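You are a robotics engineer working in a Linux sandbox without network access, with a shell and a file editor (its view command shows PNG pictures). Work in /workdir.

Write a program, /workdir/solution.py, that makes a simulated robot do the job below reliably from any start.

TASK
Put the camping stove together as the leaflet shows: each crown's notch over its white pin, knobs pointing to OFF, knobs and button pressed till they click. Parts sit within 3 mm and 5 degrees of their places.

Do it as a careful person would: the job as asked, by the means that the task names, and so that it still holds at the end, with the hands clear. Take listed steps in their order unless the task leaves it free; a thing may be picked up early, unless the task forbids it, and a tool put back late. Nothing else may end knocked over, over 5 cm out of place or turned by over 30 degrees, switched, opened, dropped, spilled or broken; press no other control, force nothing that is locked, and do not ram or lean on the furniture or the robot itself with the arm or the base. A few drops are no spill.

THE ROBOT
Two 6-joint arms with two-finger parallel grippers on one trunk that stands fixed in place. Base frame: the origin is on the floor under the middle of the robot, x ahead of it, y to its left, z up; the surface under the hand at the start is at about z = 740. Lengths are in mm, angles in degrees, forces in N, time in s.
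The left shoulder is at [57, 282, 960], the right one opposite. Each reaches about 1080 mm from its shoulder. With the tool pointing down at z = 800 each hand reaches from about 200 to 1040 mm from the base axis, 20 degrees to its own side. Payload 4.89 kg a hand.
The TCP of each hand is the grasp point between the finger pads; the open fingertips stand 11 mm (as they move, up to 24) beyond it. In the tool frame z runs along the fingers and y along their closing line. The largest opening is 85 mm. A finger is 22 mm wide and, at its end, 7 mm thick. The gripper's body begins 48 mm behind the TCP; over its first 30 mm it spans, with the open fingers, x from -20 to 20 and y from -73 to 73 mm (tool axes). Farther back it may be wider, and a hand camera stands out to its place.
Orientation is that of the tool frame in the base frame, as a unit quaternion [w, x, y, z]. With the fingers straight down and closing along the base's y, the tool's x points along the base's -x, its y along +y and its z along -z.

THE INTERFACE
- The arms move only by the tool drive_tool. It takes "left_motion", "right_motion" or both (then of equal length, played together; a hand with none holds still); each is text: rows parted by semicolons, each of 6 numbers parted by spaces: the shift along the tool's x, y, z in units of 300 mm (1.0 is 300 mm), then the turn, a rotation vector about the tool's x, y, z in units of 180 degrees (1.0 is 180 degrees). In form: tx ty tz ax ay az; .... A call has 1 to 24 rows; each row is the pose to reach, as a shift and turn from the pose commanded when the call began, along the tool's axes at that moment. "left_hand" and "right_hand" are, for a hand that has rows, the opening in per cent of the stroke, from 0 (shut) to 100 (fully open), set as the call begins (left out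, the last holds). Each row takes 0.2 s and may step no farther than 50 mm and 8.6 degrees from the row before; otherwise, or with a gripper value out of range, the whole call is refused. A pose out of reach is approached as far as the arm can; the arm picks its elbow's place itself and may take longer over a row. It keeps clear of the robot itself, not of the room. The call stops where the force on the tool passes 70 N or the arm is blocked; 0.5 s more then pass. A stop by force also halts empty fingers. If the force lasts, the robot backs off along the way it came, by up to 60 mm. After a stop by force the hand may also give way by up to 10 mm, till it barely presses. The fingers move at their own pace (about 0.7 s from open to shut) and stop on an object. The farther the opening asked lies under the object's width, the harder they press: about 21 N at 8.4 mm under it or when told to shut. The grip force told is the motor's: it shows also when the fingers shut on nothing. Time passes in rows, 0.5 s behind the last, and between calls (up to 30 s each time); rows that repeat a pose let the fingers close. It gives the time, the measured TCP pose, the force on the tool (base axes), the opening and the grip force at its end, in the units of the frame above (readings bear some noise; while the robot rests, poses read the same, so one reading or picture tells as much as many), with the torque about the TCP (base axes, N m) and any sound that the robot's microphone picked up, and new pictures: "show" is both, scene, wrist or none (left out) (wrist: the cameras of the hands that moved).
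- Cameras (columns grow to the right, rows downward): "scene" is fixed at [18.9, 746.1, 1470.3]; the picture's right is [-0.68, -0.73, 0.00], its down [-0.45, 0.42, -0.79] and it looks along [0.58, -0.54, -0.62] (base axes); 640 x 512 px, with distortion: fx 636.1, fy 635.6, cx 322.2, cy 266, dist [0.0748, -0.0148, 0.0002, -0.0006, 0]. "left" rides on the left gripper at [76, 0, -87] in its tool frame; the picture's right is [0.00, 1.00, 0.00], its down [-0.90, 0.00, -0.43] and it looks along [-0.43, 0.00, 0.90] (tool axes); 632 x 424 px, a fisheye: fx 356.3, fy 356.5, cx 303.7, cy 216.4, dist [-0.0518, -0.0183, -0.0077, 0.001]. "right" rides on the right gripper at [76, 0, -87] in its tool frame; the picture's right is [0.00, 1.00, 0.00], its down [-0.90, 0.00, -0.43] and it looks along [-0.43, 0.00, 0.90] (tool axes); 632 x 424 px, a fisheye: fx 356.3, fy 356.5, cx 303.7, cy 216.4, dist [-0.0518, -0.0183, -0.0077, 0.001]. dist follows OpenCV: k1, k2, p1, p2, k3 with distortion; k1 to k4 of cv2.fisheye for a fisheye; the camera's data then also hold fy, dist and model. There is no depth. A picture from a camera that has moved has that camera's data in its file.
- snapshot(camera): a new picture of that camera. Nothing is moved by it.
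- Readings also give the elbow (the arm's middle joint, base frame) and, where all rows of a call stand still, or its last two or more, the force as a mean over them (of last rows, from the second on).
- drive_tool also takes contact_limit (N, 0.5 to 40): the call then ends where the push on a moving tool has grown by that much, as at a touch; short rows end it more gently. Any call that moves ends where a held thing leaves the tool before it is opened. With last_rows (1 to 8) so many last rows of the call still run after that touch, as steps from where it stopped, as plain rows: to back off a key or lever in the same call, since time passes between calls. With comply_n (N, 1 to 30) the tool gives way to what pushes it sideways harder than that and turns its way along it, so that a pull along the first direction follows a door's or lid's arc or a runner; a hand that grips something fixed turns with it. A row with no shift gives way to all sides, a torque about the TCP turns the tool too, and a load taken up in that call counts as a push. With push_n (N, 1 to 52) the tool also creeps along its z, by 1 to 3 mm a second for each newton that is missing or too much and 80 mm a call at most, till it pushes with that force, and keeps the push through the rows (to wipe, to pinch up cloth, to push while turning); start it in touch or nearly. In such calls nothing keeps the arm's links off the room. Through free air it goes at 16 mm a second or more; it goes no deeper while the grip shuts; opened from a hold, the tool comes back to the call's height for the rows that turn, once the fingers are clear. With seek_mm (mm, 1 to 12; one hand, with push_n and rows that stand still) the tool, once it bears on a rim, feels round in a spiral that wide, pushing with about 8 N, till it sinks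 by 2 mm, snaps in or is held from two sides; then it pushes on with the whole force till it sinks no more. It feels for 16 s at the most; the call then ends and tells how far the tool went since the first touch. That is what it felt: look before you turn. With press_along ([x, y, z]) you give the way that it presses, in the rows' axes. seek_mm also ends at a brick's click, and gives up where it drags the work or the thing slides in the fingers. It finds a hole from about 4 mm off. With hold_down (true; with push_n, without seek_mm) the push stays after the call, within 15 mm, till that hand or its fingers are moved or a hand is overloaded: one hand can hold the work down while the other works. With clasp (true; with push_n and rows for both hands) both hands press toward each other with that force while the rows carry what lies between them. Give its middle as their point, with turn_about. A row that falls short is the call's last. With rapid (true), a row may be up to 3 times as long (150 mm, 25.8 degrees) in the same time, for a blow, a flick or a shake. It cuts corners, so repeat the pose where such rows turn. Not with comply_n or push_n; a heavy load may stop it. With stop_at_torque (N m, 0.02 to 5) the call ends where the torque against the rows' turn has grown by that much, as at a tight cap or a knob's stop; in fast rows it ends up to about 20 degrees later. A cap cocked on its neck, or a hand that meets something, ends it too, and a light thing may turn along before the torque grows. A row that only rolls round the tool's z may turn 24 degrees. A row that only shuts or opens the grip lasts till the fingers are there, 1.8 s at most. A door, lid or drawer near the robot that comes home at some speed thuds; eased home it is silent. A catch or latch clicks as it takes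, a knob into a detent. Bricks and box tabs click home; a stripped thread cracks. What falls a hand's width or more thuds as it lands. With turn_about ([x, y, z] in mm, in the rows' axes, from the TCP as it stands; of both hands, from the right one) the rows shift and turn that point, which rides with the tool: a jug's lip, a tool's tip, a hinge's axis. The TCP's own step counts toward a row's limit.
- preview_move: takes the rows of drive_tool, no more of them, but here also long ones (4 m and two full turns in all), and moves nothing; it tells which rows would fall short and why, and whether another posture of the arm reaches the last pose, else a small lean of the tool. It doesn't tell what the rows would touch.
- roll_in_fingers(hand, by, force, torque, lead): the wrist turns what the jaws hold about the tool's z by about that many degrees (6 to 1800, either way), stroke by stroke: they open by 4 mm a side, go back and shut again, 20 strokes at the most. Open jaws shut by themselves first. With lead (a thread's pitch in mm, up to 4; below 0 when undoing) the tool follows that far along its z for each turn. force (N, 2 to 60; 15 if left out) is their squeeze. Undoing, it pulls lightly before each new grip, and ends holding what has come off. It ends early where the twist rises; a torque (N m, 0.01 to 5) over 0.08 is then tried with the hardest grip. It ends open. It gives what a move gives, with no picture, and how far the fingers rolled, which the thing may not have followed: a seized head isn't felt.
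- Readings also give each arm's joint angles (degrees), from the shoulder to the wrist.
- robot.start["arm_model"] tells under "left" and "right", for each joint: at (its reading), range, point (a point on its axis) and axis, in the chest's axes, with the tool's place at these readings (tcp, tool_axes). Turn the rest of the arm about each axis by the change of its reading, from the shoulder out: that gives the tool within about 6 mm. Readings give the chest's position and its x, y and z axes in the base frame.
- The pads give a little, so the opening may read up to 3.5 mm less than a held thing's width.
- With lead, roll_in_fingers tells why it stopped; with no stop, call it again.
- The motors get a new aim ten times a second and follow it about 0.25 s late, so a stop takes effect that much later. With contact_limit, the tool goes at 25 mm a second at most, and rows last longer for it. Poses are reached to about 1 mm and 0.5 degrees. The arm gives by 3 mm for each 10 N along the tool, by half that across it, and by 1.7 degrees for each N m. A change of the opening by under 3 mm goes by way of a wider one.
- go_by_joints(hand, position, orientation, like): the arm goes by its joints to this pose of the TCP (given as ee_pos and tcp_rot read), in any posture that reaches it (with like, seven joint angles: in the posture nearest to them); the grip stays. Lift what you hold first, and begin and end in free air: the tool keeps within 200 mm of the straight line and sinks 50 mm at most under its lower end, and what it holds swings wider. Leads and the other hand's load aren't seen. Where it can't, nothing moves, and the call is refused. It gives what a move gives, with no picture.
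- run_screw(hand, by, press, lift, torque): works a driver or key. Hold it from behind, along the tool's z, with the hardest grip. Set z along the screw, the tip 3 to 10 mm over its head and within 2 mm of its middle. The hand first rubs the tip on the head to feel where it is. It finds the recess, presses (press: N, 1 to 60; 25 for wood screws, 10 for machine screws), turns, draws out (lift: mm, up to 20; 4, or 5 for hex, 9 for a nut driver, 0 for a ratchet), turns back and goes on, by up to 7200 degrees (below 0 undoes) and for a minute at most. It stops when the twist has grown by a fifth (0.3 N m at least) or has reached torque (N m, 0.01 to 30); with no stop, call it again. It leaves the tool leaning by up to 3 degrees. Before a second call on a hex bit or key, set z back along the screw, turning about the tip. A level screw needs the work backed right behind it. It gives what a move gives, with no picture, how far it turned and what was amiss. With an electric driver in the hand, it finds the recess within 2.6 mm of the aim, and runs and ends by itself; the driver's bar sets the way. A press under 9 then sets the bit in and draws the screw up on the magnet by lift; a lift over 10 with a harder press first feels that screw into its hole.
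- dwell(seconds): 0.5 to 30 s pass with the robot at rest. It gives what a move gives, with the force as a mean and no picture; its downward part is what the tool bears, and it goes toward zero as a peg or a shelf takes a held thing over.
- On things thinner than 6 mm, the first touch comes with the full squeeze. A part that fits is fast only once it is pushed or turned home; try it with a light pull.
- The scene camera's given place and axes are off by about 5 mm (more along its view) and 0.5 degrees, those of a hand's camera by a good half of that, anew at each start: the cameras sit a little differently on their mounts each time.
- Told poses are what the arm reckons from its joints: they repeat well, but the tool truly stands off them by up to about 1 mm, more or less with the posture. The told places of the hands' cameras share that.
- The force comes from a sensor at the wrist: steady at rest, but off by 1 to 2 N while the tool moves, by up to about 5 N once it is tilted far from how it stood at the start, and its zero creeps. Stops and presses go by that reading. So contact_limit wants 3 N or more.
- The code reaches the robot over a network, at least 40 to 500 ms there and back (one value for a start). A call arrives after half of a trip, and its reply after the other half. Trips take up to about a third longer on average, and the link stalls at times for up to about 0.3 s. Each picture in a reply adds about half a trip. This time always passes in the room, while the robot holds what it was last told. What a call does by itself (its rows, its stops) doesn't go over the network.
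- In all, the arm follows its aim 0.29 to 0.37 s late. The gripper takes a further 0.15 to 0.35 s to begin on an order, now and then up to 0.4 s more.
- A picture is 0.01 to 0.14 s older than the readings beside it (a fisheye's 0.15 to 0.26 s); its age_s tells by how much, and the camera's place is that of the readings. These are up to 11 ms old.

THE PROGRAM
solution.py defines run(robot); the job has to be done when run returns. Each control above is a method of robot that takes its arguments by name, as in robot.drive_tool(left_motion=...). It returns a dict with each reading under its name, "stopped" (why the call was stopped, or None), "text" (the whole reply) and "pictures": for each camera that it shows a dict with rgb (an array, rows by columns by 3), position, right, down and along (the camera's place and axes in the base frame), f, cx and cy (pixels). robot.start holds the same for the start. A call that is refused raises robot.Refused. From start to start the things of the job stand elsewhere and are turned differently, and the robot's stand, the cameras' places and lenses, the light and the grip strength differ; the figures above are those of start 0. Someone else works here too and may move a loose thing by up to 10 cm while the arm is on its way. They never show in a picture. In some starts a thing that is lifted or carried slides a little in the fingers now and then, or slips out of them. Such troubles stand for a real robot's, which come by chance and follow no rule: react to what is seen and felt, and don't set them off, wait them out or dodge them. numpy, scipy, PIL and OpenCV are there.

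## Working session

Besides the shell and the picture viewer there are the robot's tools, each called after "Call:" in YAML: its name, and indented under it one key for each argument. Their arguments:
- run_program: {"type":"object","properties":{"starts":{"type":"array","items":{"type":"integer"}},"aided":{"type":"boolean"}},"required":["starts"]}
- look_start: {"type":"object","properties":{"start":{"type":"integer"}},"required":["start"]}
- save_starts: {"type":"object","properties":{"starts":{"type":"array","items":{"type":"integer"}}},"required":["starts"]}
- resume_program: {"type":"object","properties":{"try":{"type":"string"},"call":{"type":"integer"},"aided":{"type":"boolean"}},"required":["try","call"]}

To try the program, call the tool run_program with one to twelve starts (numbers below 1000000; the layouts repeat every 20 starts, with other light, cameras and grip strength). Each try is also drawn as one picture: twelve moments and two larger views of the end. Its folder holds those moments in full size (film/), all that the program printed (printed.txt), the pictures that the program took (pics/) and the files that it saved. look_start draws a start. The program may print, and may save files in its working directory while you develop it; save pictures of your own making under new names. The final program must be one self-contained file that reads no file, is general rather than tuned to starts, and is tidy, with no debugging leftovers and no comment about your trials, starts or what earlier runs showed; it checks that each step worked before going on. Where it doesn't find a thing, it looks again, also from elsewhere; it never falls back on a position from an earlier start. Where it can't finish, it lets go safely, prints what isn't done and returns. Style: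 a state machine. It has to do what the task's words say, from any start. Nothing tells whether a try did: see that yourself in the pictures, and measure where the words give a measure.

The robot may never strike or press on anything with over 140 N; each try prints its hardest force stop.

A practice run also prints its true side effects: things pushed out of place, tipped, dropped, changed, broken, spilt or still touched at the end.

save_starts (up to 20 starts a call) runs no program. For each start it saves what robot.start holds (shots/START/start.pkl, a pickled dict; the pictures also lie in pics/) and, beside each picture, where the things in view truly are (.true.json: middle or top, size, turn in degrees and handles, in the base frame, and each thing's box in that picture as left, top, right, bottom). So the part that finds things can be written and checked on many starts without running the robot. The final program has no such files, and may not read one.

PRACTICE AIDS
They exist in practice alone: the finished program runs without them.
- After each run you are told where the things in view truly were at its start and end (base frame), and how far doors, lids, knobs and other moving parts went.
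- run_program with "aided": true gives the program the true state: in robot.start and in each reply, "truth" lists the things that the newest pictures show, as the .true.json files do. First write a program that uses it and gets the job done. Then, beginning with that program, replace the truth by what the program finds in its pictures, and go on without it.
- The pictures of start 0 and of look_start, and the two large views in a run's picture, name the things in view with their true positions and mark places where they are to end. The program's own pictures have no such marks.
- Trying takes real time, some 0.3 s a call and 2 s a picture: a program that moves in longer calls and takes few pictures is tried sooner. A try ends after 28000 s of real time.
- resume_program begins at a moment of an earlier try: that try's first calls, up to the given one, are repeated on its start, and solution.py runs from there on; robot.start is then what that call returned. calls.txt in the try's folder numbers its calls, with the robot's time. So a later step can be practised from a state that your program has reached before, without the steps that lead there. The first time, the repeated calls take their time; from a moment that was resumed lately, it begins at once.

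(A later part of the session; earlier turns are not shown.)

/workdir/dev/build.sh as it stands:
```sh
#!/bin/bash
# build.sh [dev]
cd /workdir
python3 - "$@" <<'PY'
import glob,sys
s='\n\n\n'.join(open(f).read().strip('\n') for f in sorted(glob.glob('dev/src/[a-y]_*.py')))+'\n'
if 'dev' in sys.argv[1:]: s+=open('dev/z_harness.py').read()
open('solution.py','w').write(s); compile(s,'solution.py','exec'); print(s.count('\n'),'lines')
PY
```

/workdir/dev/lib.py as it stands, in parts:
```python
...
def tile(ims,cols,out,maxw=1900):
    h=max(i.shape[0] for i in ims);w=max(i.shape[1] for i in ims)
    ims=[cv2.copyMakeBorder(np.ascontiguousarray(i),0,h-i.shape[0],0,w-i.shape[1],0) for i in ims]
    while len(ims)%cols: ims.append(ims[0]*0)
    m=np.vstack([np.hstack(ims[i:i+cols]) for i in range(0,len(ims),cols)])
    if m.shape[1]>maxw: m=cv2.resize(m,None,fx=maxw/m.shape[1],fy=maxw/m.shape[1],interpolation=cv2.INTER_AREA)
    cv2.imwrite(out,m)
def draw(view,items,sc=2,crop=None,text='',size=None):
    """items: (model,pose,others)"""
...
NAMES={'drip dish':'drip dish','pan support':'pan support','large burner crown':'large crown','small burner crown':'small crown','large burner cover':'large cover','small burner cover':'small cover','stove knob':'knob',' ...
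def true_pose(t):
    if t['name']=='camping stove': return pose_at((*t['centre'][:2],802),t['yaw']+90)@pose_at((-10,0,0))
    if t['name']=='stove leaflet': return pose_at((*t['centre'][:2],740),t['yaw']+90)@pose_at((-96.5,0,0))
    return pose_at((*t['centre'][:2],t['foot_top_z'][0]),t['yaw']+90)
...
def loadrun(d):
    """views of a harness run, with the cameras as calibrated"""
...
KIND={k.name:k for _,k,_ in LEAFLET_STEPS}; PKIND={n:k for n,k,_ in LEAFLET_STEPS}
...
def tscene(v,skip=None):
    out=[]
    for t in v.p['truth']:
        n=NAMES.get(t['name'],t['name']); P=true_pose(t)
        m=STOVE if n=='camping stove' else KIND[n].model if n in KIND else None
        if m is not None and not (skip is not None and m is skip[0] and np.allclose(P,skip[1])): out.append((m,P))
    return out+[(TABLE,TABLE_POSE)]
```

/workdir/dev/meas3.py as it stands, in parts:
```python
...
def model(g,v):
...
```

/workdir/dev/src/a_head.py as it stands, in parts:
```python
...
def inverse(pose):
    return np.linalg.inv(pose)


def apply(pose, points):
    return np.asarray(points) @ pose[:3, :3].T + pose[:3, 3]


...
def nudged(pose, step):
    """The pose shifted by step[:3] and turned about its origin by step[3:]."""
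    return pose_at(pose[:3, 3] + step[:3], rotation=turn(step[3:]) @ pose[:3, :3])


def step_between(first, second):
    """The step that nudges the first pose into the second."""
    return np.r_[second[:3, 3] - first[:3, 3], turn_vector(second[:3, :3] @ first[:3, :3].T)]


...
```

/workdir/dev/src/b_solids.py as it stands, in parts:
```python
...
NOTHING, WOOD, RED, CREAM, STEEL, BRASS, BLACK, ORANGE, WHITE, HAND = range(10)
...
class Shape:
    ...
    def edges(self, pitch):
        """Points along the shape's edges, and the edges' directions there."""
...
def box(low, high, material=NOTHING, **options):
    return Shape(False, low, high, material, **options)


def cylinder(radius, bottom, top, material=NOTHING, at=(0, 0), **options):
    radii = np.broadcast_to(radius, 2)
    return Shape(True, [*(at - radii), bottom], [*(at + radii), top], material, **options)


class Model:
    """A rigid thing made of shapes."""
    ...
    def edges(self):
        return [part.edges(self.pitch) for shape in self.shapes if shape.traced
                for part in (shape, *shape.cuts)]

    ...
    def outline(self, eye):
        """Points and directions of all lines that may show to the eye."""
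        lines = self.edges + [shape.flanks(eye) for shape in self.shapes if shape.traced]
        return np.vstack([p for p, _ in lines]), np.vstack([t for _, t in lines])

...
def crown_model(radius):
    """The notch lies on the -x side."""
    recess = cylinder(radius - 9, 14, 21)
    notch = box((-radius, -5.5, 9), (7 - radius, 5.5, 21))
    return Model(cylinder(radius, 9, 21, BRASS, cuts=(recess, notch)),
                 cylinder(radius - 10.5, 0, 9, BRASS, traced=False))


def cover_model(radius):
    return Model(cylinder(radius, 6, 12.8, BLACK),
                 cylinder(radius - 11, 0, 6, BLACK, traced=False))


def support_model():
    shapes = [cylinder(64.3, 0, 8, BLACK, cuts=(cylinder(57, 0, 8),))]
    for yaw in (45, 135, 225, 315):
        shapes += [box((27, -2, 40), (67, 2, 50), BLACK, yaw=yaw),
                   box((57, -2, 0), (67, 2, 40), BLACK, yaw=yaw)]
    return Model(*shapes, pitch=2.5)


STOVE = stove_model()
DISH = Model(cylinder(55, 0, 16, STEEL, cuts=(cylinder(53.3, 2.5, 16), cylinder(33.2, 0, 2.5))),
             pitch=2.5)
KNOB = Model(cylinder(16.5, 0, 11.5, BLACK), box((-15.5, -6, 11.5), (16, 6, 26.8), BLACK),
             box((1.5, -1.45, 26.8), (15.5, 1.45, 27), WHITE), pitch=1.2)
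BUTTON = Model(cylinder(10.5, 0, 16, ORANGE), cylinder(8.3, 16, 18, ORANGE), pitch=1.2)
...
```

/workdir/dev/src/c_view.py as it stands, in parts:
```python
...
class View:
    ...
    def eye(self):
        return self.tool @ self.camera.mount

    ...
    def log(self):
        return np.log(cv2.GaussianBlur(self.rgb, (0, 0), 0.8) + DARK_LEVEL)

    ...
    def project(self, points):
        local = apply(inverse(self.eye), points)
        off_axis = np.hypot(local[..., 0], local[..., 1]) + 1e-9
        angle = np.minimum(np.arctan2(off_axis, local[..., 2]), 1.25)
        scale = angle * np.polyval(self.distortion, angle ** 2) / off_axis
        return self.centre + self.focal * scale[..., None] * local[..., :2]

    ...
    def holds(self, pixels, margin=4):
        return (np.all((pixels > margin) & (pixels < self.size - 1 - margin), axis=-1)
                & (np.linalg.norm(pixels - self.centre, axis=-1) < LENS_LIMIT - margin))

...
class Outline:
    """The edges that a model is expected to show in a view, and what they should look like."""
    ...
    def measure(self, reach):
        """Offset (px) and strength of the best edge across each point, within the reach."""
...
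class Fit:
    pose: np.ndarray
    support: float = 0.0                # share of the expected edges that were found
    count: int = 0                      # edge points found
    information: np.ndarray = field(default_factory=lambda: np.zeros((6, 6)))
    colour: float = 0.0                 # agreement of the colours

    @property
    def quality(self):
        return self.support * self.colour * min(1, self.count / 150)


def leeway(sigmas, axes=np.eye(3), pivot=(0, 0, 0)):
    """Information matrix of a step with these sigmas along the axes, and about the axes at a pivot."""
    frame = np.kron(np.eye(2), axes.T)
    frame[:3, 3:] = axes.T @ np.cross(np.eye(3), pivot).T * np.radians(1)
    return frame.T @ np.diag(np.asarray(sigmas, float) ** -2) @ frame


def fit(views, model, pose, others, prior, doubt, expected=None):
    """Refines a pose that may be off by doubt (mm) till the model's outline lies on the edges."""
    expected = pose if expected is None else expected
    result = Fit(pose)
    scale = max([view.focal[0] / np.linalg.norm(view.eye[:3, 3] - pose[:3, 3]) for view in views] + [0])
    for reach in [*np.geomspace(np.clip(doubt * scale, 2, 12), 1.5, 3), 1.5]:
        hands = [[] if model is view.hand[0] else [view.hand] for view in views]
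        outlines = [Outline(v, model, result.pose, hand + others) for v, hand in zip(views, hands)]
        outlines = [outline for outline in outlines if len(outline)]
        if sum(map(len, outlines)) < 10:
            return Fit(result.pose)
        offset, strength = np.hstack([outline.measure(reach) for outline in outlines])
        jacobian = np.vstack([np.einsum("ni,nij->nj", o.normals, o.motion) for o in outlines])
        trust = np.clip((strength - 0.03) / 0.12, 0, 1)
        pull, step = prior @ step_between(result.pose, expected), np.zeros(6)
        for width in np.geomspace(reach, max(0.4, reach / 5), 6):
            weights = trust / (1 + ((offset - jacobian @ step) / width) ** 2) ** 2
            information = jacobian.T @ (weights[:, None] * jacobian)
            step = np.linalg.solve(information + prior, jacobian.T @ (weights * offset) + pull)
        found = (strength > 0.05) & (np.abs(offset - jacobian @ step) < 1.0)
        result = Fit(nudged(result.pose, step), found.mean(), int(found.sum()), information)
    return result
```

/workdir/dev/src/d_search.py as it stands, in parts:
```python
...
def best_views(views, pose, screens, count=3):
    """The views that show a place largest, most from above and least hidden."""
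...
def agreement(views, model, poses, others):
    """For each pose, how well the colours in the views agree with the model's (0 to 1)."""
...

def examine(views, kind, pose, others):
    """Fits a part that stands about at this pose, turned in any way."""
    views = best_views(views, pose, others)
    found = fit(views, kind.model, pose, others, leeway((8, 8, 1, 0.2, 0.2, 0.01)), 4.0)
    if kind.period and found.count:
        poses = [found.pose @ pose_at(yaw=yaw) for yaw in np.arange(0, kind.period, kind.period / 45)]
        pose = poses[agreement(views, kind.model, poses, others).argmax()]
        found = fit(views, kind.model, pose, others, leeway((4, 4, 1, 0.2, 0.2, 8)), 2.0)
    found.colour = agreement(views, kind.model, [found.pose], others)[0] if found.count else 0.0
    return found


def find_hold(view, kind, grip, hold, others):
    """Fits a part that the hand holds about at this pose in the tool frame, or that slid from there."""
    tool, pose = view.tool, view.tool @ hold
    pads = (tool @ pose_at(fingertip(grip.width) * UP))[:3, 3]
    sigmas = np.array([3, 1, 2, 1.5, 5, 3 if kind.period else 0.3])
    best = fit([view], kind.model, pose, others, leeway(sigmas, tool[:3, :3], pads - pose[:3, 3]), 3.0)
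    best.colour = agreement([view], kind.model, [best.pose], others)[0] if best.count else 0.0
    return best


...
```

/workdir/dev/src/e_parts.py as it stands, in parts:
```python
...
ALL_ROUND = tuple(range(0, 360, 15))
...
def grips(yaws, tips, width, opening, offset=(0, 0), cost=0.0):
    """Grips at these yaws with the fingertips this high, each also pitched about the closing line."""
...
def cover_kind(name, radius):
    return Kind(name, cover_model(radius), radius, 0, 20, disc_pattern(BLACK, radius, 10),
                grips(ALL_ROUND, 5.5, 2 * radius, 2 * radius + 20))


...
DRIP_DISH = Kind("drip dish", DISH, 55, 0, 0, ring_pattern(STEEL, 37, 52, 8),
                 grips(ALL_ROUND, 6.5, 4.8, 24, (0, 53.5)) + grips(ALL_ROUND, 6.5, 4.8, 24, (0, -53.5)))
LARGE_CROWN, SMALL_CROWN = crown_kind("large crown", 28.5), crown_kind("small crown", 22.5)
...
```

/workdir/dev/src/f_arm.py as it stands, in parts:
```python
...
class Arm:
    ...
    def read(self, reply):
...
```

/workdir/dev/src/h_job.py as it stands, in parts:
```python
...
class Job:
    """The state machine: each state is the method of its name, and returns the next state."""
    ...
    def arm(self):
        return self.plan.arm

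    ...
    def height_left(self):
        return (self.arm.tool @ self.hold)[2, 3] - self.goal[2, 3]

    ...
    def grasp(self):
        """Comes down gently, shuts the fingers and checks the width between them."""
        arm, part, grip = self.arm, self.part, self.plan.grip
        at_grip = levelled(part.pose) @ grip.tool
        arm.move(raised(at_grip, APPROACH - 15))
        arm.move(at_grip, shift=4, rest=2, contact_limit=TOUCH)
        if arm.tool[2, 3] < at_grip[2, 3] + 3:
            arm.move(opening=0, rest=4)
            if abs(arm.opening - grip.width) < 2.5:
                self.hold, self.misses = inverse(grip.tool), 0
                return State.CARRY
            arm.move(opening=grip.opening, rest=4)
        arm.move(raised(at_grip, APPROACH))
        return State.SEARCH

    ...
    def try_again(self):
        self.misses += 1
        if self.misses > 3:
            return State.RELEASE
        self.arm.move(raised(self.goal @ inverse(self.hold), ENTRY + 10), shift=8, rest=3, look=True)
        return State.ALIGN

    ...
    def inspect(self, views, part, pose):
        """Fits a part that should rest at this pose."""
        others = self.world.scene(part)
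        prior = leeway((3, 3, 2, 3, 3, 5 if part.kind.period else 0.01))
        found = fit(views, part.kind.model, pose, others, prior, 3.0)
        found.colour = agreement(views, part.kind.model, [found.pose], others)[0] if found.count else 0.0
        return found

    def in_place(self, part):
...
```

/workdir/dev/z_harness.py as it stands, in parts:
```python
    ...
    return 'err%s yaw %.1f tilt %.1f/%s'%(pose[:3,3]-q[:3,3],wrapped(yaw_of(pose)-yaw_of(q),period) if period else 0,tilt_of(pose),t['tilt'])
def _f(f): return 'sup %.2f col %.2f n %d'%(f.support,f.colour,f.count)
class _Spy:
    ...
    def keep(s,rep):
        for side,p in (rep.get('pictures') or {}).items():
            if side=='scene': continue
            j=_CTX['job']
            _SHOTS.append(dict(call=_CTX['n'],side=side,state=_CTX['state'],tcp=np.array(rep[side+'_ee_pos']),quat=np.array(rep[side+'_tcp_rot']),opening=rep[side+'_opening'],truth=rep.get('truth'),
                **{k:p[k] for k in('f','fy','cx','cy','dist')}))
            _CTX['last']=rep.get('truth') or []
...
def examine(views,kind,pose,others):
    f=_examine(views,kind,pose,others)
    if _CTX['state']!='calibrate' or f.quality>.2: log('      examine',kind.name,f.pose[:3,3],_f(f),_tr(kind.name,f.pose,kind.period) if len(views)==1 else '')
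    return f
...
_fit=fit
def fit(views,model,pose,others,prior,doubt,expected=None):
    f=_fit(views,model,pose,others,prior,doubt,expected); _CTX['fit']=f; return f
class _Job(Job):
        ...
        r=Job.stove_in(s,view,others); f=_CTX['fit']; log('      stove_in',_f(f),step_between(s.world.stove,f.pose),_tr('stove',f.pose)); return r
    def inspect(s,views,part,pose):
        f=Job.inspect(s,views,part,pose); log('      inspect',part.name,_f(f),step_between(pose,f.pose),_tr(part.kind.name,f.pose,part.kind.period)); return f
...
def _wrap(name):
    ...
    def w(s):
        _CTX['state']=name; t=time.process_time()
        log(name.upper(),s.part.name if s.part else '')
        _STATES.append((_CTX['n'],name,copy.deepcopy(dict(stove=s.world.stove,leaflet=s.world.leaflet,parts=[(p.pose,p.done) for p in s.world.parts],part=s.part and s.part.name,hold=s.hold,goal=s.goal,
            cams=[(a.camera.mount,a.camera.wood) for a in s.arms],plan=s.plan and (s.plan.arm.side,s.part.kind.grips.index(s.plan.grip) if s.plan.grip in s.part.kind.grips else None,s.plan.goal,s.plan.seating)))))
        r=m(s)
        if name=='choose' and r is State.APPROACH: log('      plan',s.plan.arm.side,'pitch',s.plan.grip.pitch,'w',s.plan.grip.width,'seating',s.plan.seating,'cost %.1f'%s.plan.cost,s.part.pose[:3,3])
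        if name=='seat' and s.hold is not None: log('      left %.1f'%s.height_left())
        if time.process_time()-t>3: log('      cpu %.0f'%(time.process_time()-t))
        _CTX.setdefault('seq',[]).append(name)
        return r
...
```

View /workdir/dev/m.png

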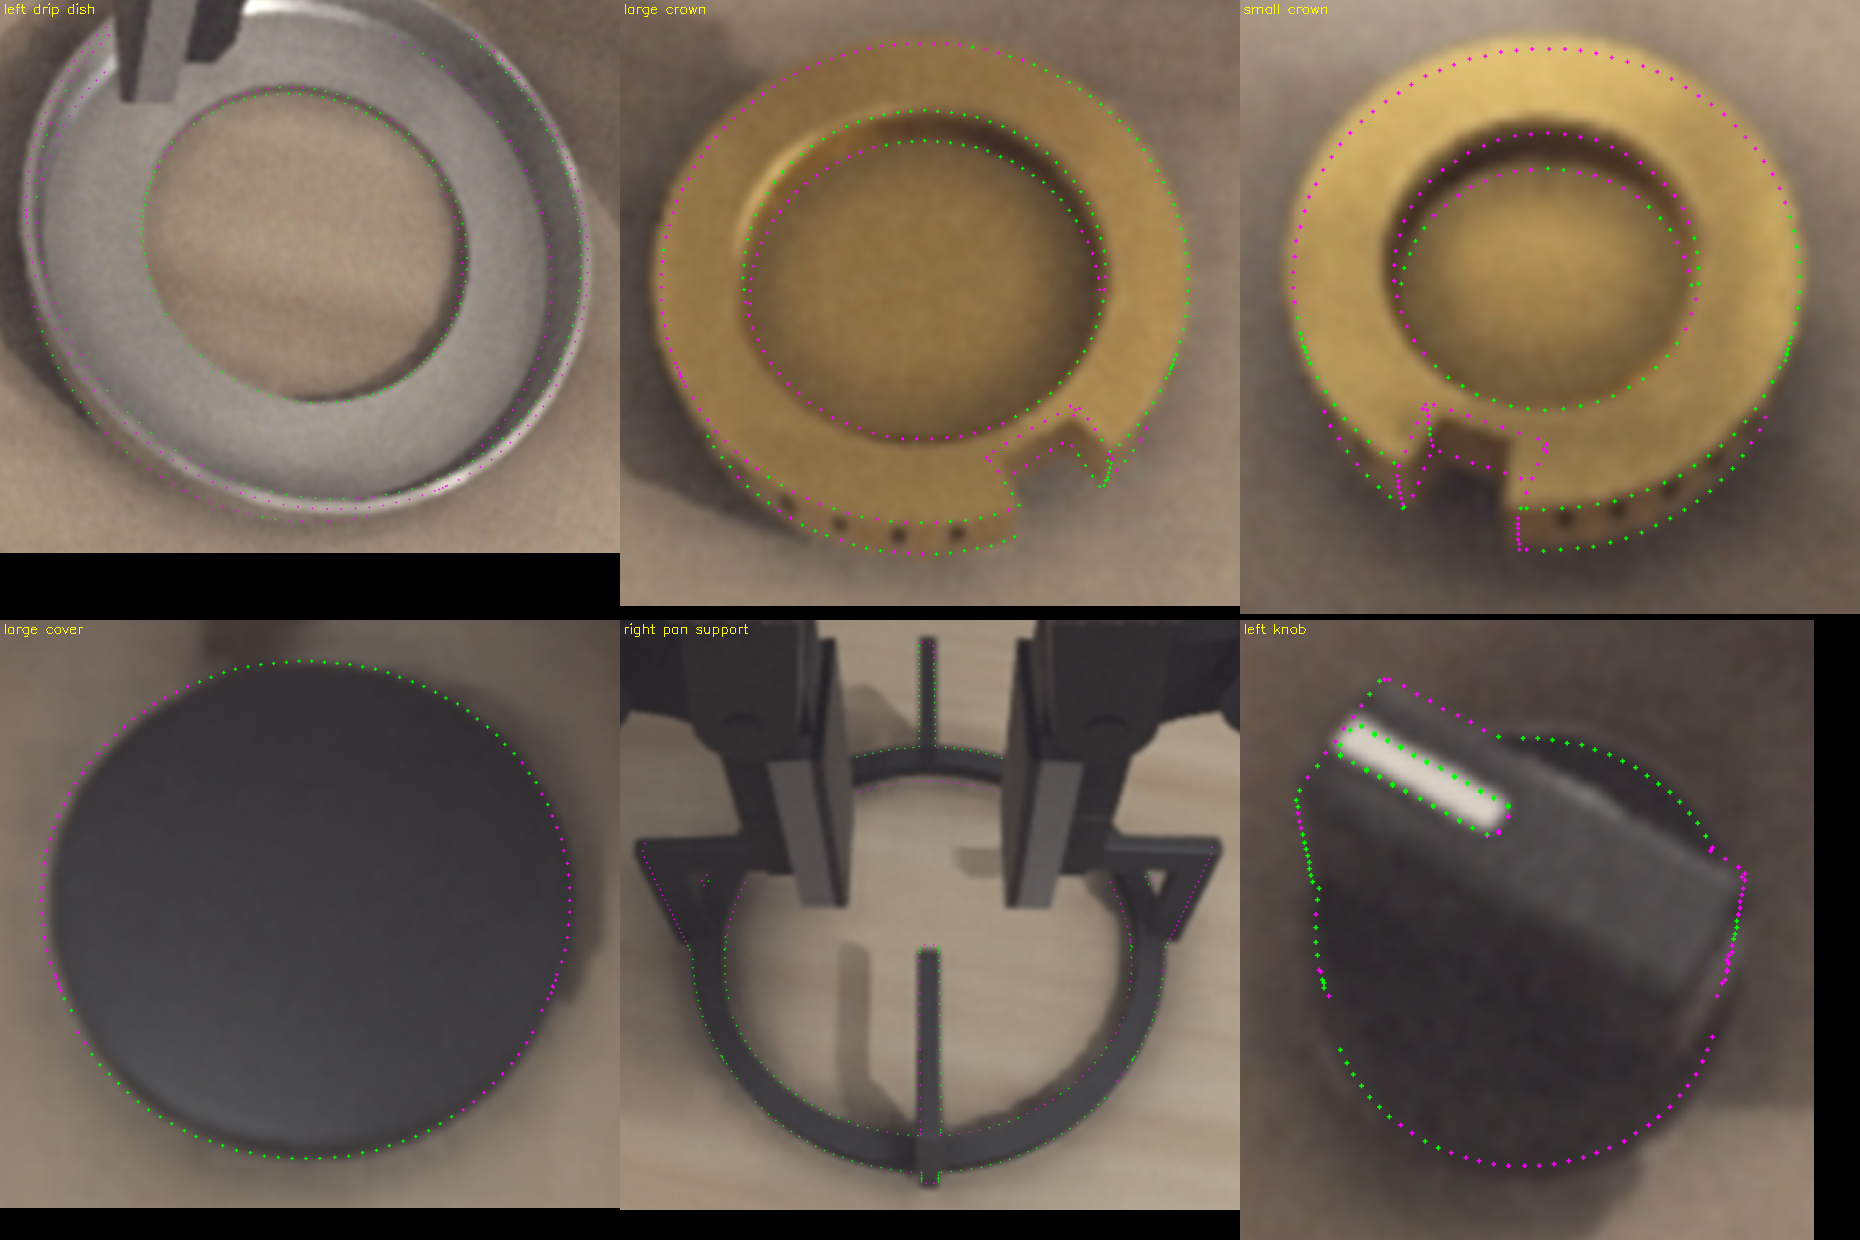

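```bash
cd /workdir/dev && cat > pm.py <<'EOF'
# parametric refinement of the models against the truth
from lib import *
from scipy.spatial import cKDTree
def m_dish(p): return Model(cylinder(p['R'],0,p['H'],STEEL,cuts=(cylinder(p['r'],p['fl'],p['H']),cylinder(p['hole'],0,p['fl']))),pitch=2.5)
def m_crown(p):
    R=p['R']
    return Model(cylinder(R,p['lo'],p['H'],BRASS,cuts=(cylinder(p['r'],p['fl'],p['H']),box((-R-1,-p['nw'],p['lo']),(-p['nr'],p['nw'],p['H'])))),cylinder(R-10.5,0,p['lo'],BRASS,traced=False))
def m_cover(p): return Model(cylinder(p['R'],p['lo'],p['H'],BLACK),cylinder(p['R']-11,0,p['lo'],BLACK,traced=False))
def m_support(p):
    s=[cylinder(p['R'],0,p['h'],BLACK,cuts=(cylinder(p['r'],0,p['h']),))]
    for y in (45,135,225,315): s+=[box((p['pi'],-p['w'],p['pl']),(p['po'],p['w'],p['H']),BLACK,yaw=y),box((p['qi'],-p['w'],0),(p['po'],p['w'],p['pl']),BLACK,yaw=y)]
    return Model(*s,pitch=2.5)
def m_knob(p): return Model(cylinder(p['R'],0,p['h'],BLACK),box((-p['b'],-p['w'],p['h']),(p['f'],p['w'],p['H']),BLACK),box((p['m0'],-p['mw'],p['H']),(p['m1'],p['mw'],p['H']+.2),WHITE),pitch=1.2)
def m_button(p): return Model(cylinder(p['R'],0,p['h'],ORANGE),cylinder(p['r'],p['h'],p['H'],ORANGE),pitch=1.2)
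P={'drip dish':(m_dish,dict(R=55,r=53.3,H=16,fl=2.5,hole=33.2)),
   'large crown':(m_crown,dict(R=28.5,r=19.5,H=21,lo=9,fl=14,nw=5.5,nr=21.5)),
   'small crown':(m_crown,dict(R=22.5,r=13.5,H=21,lo=9,fl=14,nw=4.5,nr=16.5)),
   'large cover':(m_cover,dict(R=29,lo=6,H=12.8)),'small cover':(m_cover,dict(R=23,lo=6,H=12.8)),
   'pan support':(m_support,dict(R=64.3,r=57,h=8,pi=27,po=67,pl=40,H=50,w=2,qi=57)),
   'knob':(m_knob,dict(R=16.5,h=11.5,b=15.5,f=16,w=6,H=26.8,m0=1.5,m1=15.5,mw=1.45)),
   'igniter button':(m_button,dict(R=10.5,h=16,r=8.3,H=18))}
def samples(V,name,maxd=330,most=50):
    out=[]
    for v in V:
        for t in v.p['truth'] or []:
            if NAMES.get(t['name'])!=name or t['tilt']>0: continue
            Q=true_pose(t); z=Q[2,3]
            if not (abs(z-740)<.6 or abs(z-802-KIND[name].seat)<.6): continue
            if np.linalg.norm(Q[:3,3]-v.eye[:3,3])<maxd and v.holds(v.project(Q[:3,3]),40): out.append((v,Q))
    rng=np.random.default_rng(0); rng.shuffle(out); return out[:most]
def refine(name,S,make,p,iters=(4,3,2,1.5,1.5),zs=.4):
    p=dict(p); keys=list(p); p0=np.array([p[k] for k in keys],float); poses=[Q for v,Q in S]
    prior=leeway((.7,.7,zs,.2,.2,.6 if KIND[name].period else .01))
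    for reach in iters:
        m=make(p); dm=[make({**p,k:p[k]+1e-3}) for k in keys]; rows=[]
        for (v,Q),pose in zip(S,poses):
            o=Outline(v,m,pose,[v.hand]+tscene(v,(KIND[name].model,Q)))
            if len(o)<10: rows.append(None); continue
            e=apply(inverse(pose),v.eye[:3,3]); pts=apply(pose,m.outline(e)[0]); idx=cKDTree(pts).query(o.points)[1]
            Jt=[]
            for d in dm:
                q=d.outline(e)[0]
                Jt.append(((v.project(apply(pose,q)[idx])-o.pixels)*o.normals).sum(1)*1e3 if len(q)==len(pts) else np.zeros(len(o)))
            off,st=o.measure(reach); rows.append((np.einsum('ni,nij->nj',o.normals,o.motion),np.array(Jt).T,off,np.clip((st-.03)/.12,0,1),prior@step_between(pose,Q)))
        dth=np.zeros(len(keys)); steps=[np.zeros(6) for _ in rows]
        for width in np.geomspace(reach,max(.4,reach/4),5):
            A=np.eye(len(keys))*.3; b=.3*(p0-np.array([p[k] for k in keys])); keep=[]
            for r,s in zip(rows,steps):
                if r is None: keep.append(None); continue
                Jp,Jt,off,tr,pull=r; w=.15*tr/(1+((off-Jp@s-Jt@dth)/width)**2)**2
                Hi=np.linalg.inv(Jp.T@(w[:,None]*Jp)+prior); B=Jp.T@(w[:,None]*Jt); g=Jp.T@(w*off)+pull
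                A+=Jt.T@(w[:,None]*Jt)-B.T@Hi@B; b+=Jt.T@(w*off)-B.T@Hi@g; keep.append((Hi,B,g))
            dth=np.linalg.solve(A,b); steps=[np.zeros(6) if k is None else k[0]@(k[2]-k[1]@dth) for k in keep]
        for k,d in zip(keys,dth): p[k]+=d+1e-5
        poses=[nudged(a,s) for a,s in zip(poses,steps)]
    sup=np.mean([np.mean((r[3]>.15)&(abs(r[2]-r[0]@s-r[1]@dth)<1)) for r,s in zip(rows,steps) if r is not None])
    print(name,len(S),' '.join('%s=%.2f(%.2f)'%(k,p[k],s) for k,s in zip(keys,np.sqrt(np.diag(np.linalg.inv(A))))),'sup %.2f'%sup,'dz %.2f'%np.mean([a[2,3]-Q[2,3] for a,(v,Q) in zip(poses,S)]),flush=True)
    return p,poses
def allviews(pats):
    V=[]
    for pat in pats:
        for d in sorted(glob.glob('/workdir/runs/'+pat)): V+=loadrun(d)[0]
    return V
if __name__=='__main__':
    V=allviews(sys.argv[1].split(',')); ims=[]
    for name in (sys.argv[2].split(',') if len(sys.argv)>2 else P):
        make,p=P[name]; S=samples(V,name)
        if not S: continue
        p,poses=refine(name,S,make,p)
        i=np.argmin([np.linalg.norm(Q[:3,3]-v.eye[:3,3])+1e3*(Q[2,3]>750) for v,Q in S]); v,Q=S[i]
        ims.append(draw(v,[(make(p),poses[i],tscene(v,(KIND[name].model,Q)))],4,10,name,470))
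    tile(ims,4,'m.png')
EOF
OMP_NUM_THREADS=1 python3 pm.py '009*'
```

```text
drip dish 50 R=56.05(0.05) r=53.83(0.06) H=16.05(0.15) fl=2.76(0.22) hole=33.51(0.06) sup 0.67 dz -0.00
large crown 16 R=28.85(0.10) r=20.22(0.14) H=21.51(0.30) lo=9.34(0.33) fl=13.35(0.62) nw=5.12(0.35) nr=20.34(0.34) sup 0.82 dz 0.00
small crown 8 R=22.89(0.13) r=14.23(0.18) H=21.69(0.63) lo=9.89(0.70) fl=13.37(0.98) nw=4.19(0.32) nr=16.93(0.39) sup 0.79 dz 0.01
large cover 14 R=28.98(0.09) lo=6.81(0.40) H=12.80(1.83) sup 0.88 dz 0.00
small cover 7 R=22.90(0.17) lo=6.75(0.71) H=13.16(0.61) sup 0.98 dz 0.01
pan support 4 R=65.01(0.23) r=57.67(0.27) h=7.78(0.73) pi=27.27(1.61) po=69.60(0.24) pl=40.60(0.93) H=49.76(0.95) w=2.36(0.10) qi=57.42(0.79) sup 0.84 dz 0.02
knob 50 R=17.86(0.07) h=9.26(0.34) b=16.18(0.28) f=16.17(0.18) w=5.28(0.11) H=26.81(0.19) m0=1.79(0.17) m1=15.65(0.23) mw=1.55(0.05) sup 0.90 dz -0.01
igniter button 2 R=10.20(0.28) h=16.22(0.83) r=8.51(1.06) H=18.19(1.13) sup 1.00 dz 0.02
```

View /workdir/dev/m.png

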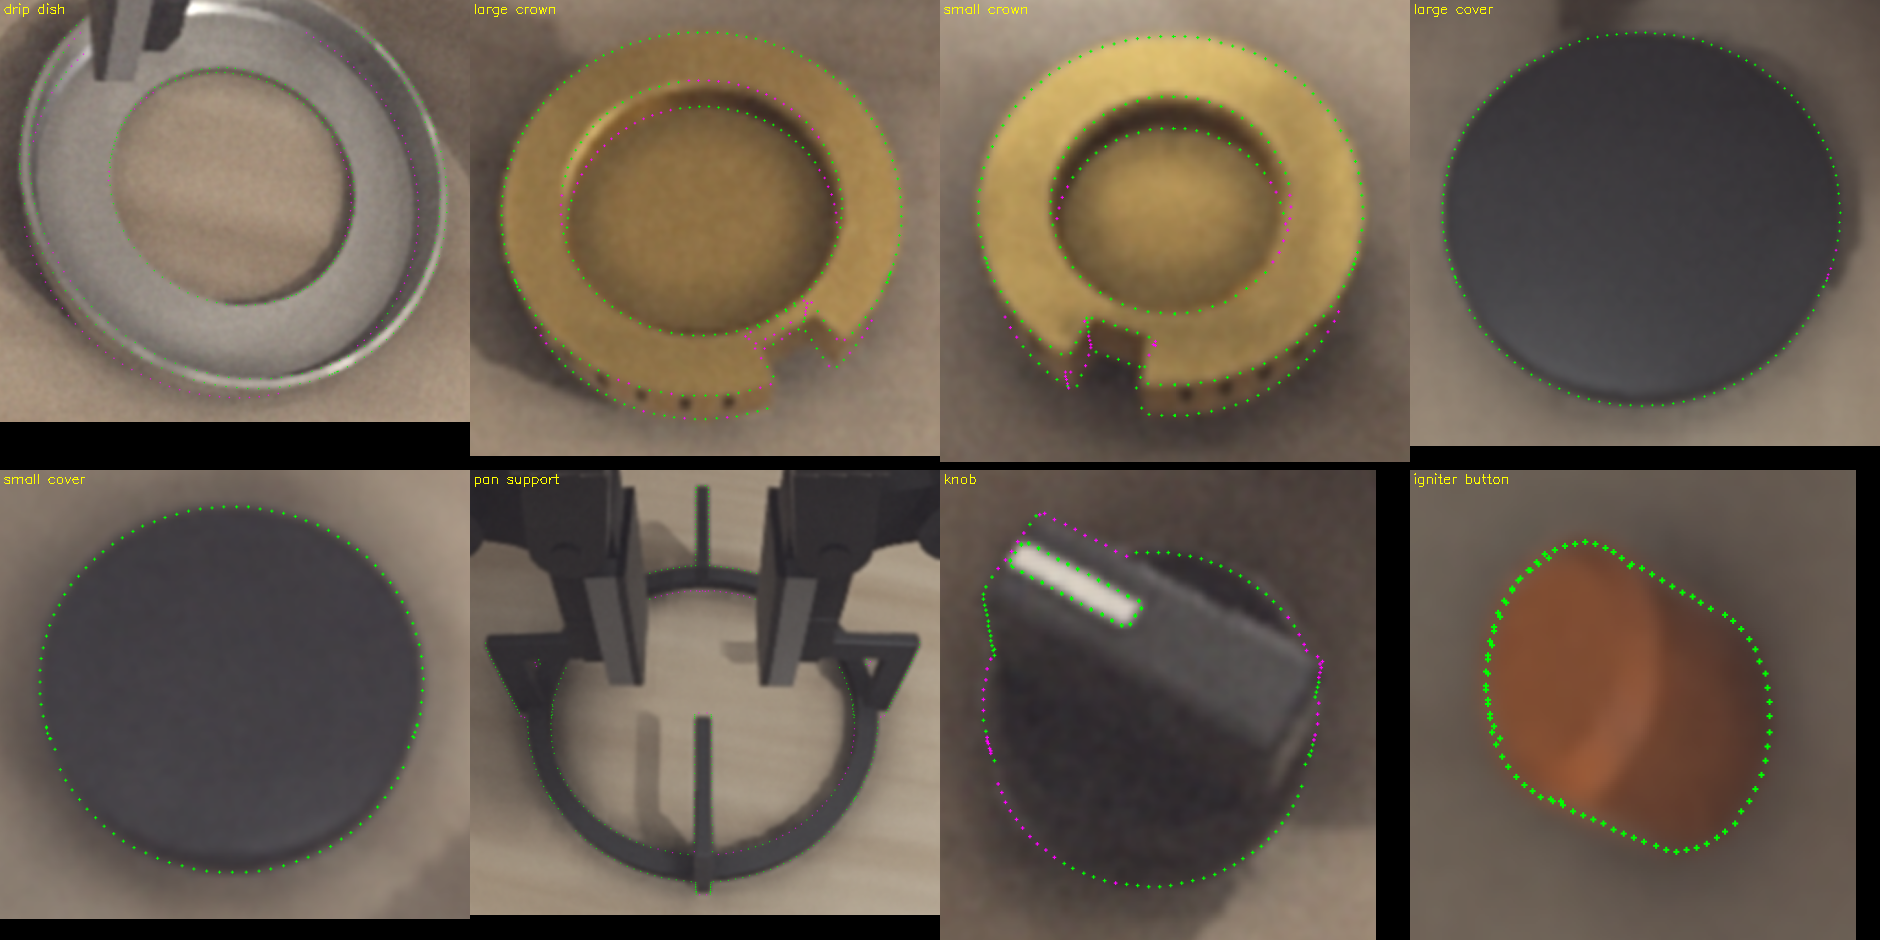

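```bash
cd /workdir && cat > dev/sub.py <<'EOF'
def sub(p,a,b):
    p=p if '/' in p else '/workdir/dev/src/'+p
    s=open(p).read(); assert s.count(a)==1,(p,s.count(a),a); open(p,'w').write(s.replace(a,b))
EOF
cd dev && python3 - <<'EOF'
from sub import sub
sub('b_solids.py','''    recess = cylinder(radius - 9, 14, 21)
    notch = box((-radius, -5.5, 9), (7 - radius, 5.5, 21))
    return Model(cylinder(radius, 9, 21, BRASS, cuts=(recess, notch)),
                 cylinder(radius - 10.5, 0, 9, BRASS, traced=False))''','''    recess = cylinder(radius - 8.3, 13.4, 21.5)
    notch = box((-radius - 1, -4.4, 9.5), (5.5 - radius, 4.4, 21.5))
    return Model(cylinder(radius + 0.4, 9.5, 21.5, BRASS, cuts=(recess, notch)),
                 cylinder(radius - 10.5, 0, 9.5, BRASS, traced=False))''')
sub('b_solids.py','''cylinder(radius, 6, 12.8, BLACK),
                 cylinder(radius - 11, 0, 6, BLACK''','''cylinder(radius, 6.8, 13, BLACK),
                 cylinder(radius - 11, 0, 6.8, BLACK''')
sub('b_solids.py','''[cylinder(64.3, 0, 8, BLACK, cuts=(cylinder(57, 0, 8),))]''','''[cylinder(65, 0, 8, BLACK, cuts=(cylinder(57.7, 0, 8),))]''')
sub('b_solids.py','''box((27, -2, 40), (67, 2, 50), BLACK, yaw=yaw),
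                   box((57, -2, 0), (67, 2, 40), BLACK''','''box((27, -2.4, 40.5), (69.6, 2.4, 50), BLACK, yaw=yaw),
                   box((57.7, -2.4, 0), (69.6, 2.4, 40.5), BLACK''')
sub('b_solids.py','''cylinder(55, 0, 16, STEEL, cuts=(cylinder(53.3, 2.5, 16), cylinder(33.2, 0, 2.5)))''','''cylinder(56, 0, 16, STEEL, cuts=(cylinder(53.8, 2.7, 16), cylinder(33.5, 0, 2.7)))''')
sub('b_solids.py','''cylinder(16.5, 0, 11.5, BLACK), box((-15.5, -6, 11.5), (16, 6, 26.8), BLACK),
             box((1.5, -1.45, 26.8), (15.5, 1.45, 27), WHITE)''','''cylinder(17.3, 0, 10, BLACK), box((-16, -5.6, 10), (16, 5.6, 26.8), BLACK),
             box((1.8, -1.5, 26.8), (15.6, 1.5, 27), WHITE)''')
sub('c_view.py','''    colour: float = 0.0                 # agreement of the colours

    @property
    def quality(self):
        return self.support * self.colour * min(1, self.count / 150)
''','''    quality: float = 0.0                # of a part's fit, by its edges and its colours
''')
sub('c_view.py','''def fit(views, model, pose, others, prior, doubt, expected=None):
    """Refines a pose that may be off by doubt (mm) till the model's outline lies on the edges."""
    expected = pose if expected is None else expected
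    result''','''def fit(views, model, pose, others, prior, doubt):
    """Refines a pose that may be off by doubt (mm) till the model's outline lies on the edges."""
    result''')
sub('c_view.py','step_between(result.pose, expected)','step_between(result.pose, pose)')
sub('d_search.py','''def examine(views, kind, pose, others):
    """Fits a part that stands about at this pose, turned in any way."""
    views = best_views(views, pose, others)
    found = fit(views, kind.model, pose, others, leeway((8, 8, 1, 0.2, 0.2, 0.01)), 4.0)
''','''def fit_part(views, kind, pose, others, prior, doubt):
    """Fits a part and rates the fit; one that shows little of the part's outline rates low."""
    found = fit(views, kind.model, pose, others, prior, doubt)
    if found.count:
        enough = len(views) * np.pi * kind.radius / kind.model.pitch
        colour = agreement(views, kind.model, [found.pose], others)[0]
        found.quality = found.support * colour * min(1, found.count / enough)
    return found


def examine(views, kind, pose, others):
    """Fits a part that stands about at this pose, turned in any way."""
    views = best_views(views, pose, others)
    found = fit_part(views, kind, pose, others, leeway((8, 8, 0.7, 0.2, 0.2, 0.01)), 4.0)
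''')
sub('d_search.py','''        found = fit(views, kind.model, pose, others, leeway((4, 4, 1, 0.2, 0.2, 8)), 2.0)
    found.colour = agreement(views, kind.model, [found.pose], others)[0] if found.count else 0.0
''','''        found = fit_part(views, kind, pose, others, leeway((4, 4, 0.7, 0.2, 0.2, 8)), 2.0)
''')
sub('d_search.py','''    best = fit([view], kind.model, pose, others, leeway(sigmas, tool[:3, :3], pads - pose[:3, 3]), 3.0)
    best.colour = agreement([view], kind.model, [best.pose], others)[0] if best.count else 0.0
    return best
''','''    return fit_part([view], kind, pose, others, leeway(sigmas, tool[:3, :3], pads - pose[:3, 3]), 3.0)
''')
sub('h_job.py','''        found = fit(views, part.kind.model, pose, others, prior, 3.0)
        found.colour = agreement(views, part.kind.model, [found.pose], others)[0] if found.count else 0.0
        return found
''','''        return fit_part(views, part.kind, pose, others, prior, 3.0)
''')
sub('e_parts.py','grips(ALL_ROUND, 5.5, 2 * radius','grips(ALL_ROUND, 7, 2 * radius')
sub('e_parts.py','''grips(ALL_ROUND, 6.5, 4.8, 24, (0, 53.5)) + grips(ALL_ROUND, 6.5, 4.8, 24, (0, -53.5))''','''grips(ALL_ROUND, 6.5, 4.4, 24, (0, 54)) + grips(ALL_ROUND, 6.5, 4.4, 24, (0, -54))''')
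sub('h_job.py','''        if arm.tool[2, 3] < at_grip[2, 3] + 3:''','''        if arm.tool[2, 3] < at_grip[2, 3] + 3:''')
sub('/workdir/dev/z_harness.py',"""return 'sup %.2f col %.2f n %d'%(f.support,f.colour,f.count)""","""return 'sup %.2f q %.2f n %d'%(f.support,f.quality,f.count)""")
sub('/workdir/dev/z_harness.py',"""def fit(views,model,pose,others,prior,doubt,expected=None):
    f=_fit(views,model,pose,others,prior,doubt,expected)""","""def fit(views,model,pose,others,prior,doubt):
    f=_fit(views,model,pose,others,prior,doubt)""")
sub('/workdir/dev/z_harness.py',"""if _CTX['state']!='calibrate' or f.quality>.2:""","""if len(views)==1 or f.quality>.22:""")
sub('/workdir/dev/z_harness.py',"""        if name=='seat' and s.hold is not None: log('      left %.1f'%s.height_left())
""","")
sub('/workdir/dev/z_harness.py',"""    def inspect(s,""","""    def try_again(s): log('      MISS left %.1f'%s.height_left(),s.arm.force-s.free_force); return Job.try_again(s)
    def ease_off(s): log('      left %.1f'%s.height_left(),s.arm.force-s.free_force); return Job.ease_off(s)
    def put_back(s): log('      PUT BACK'); return Job.put_back(s)
    def lose_part(s): log('      LOST'); return Job.lose_part(s)
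    def inspect(s,""")
EOF
./build.sh dev
```

```text
1680 lines
```

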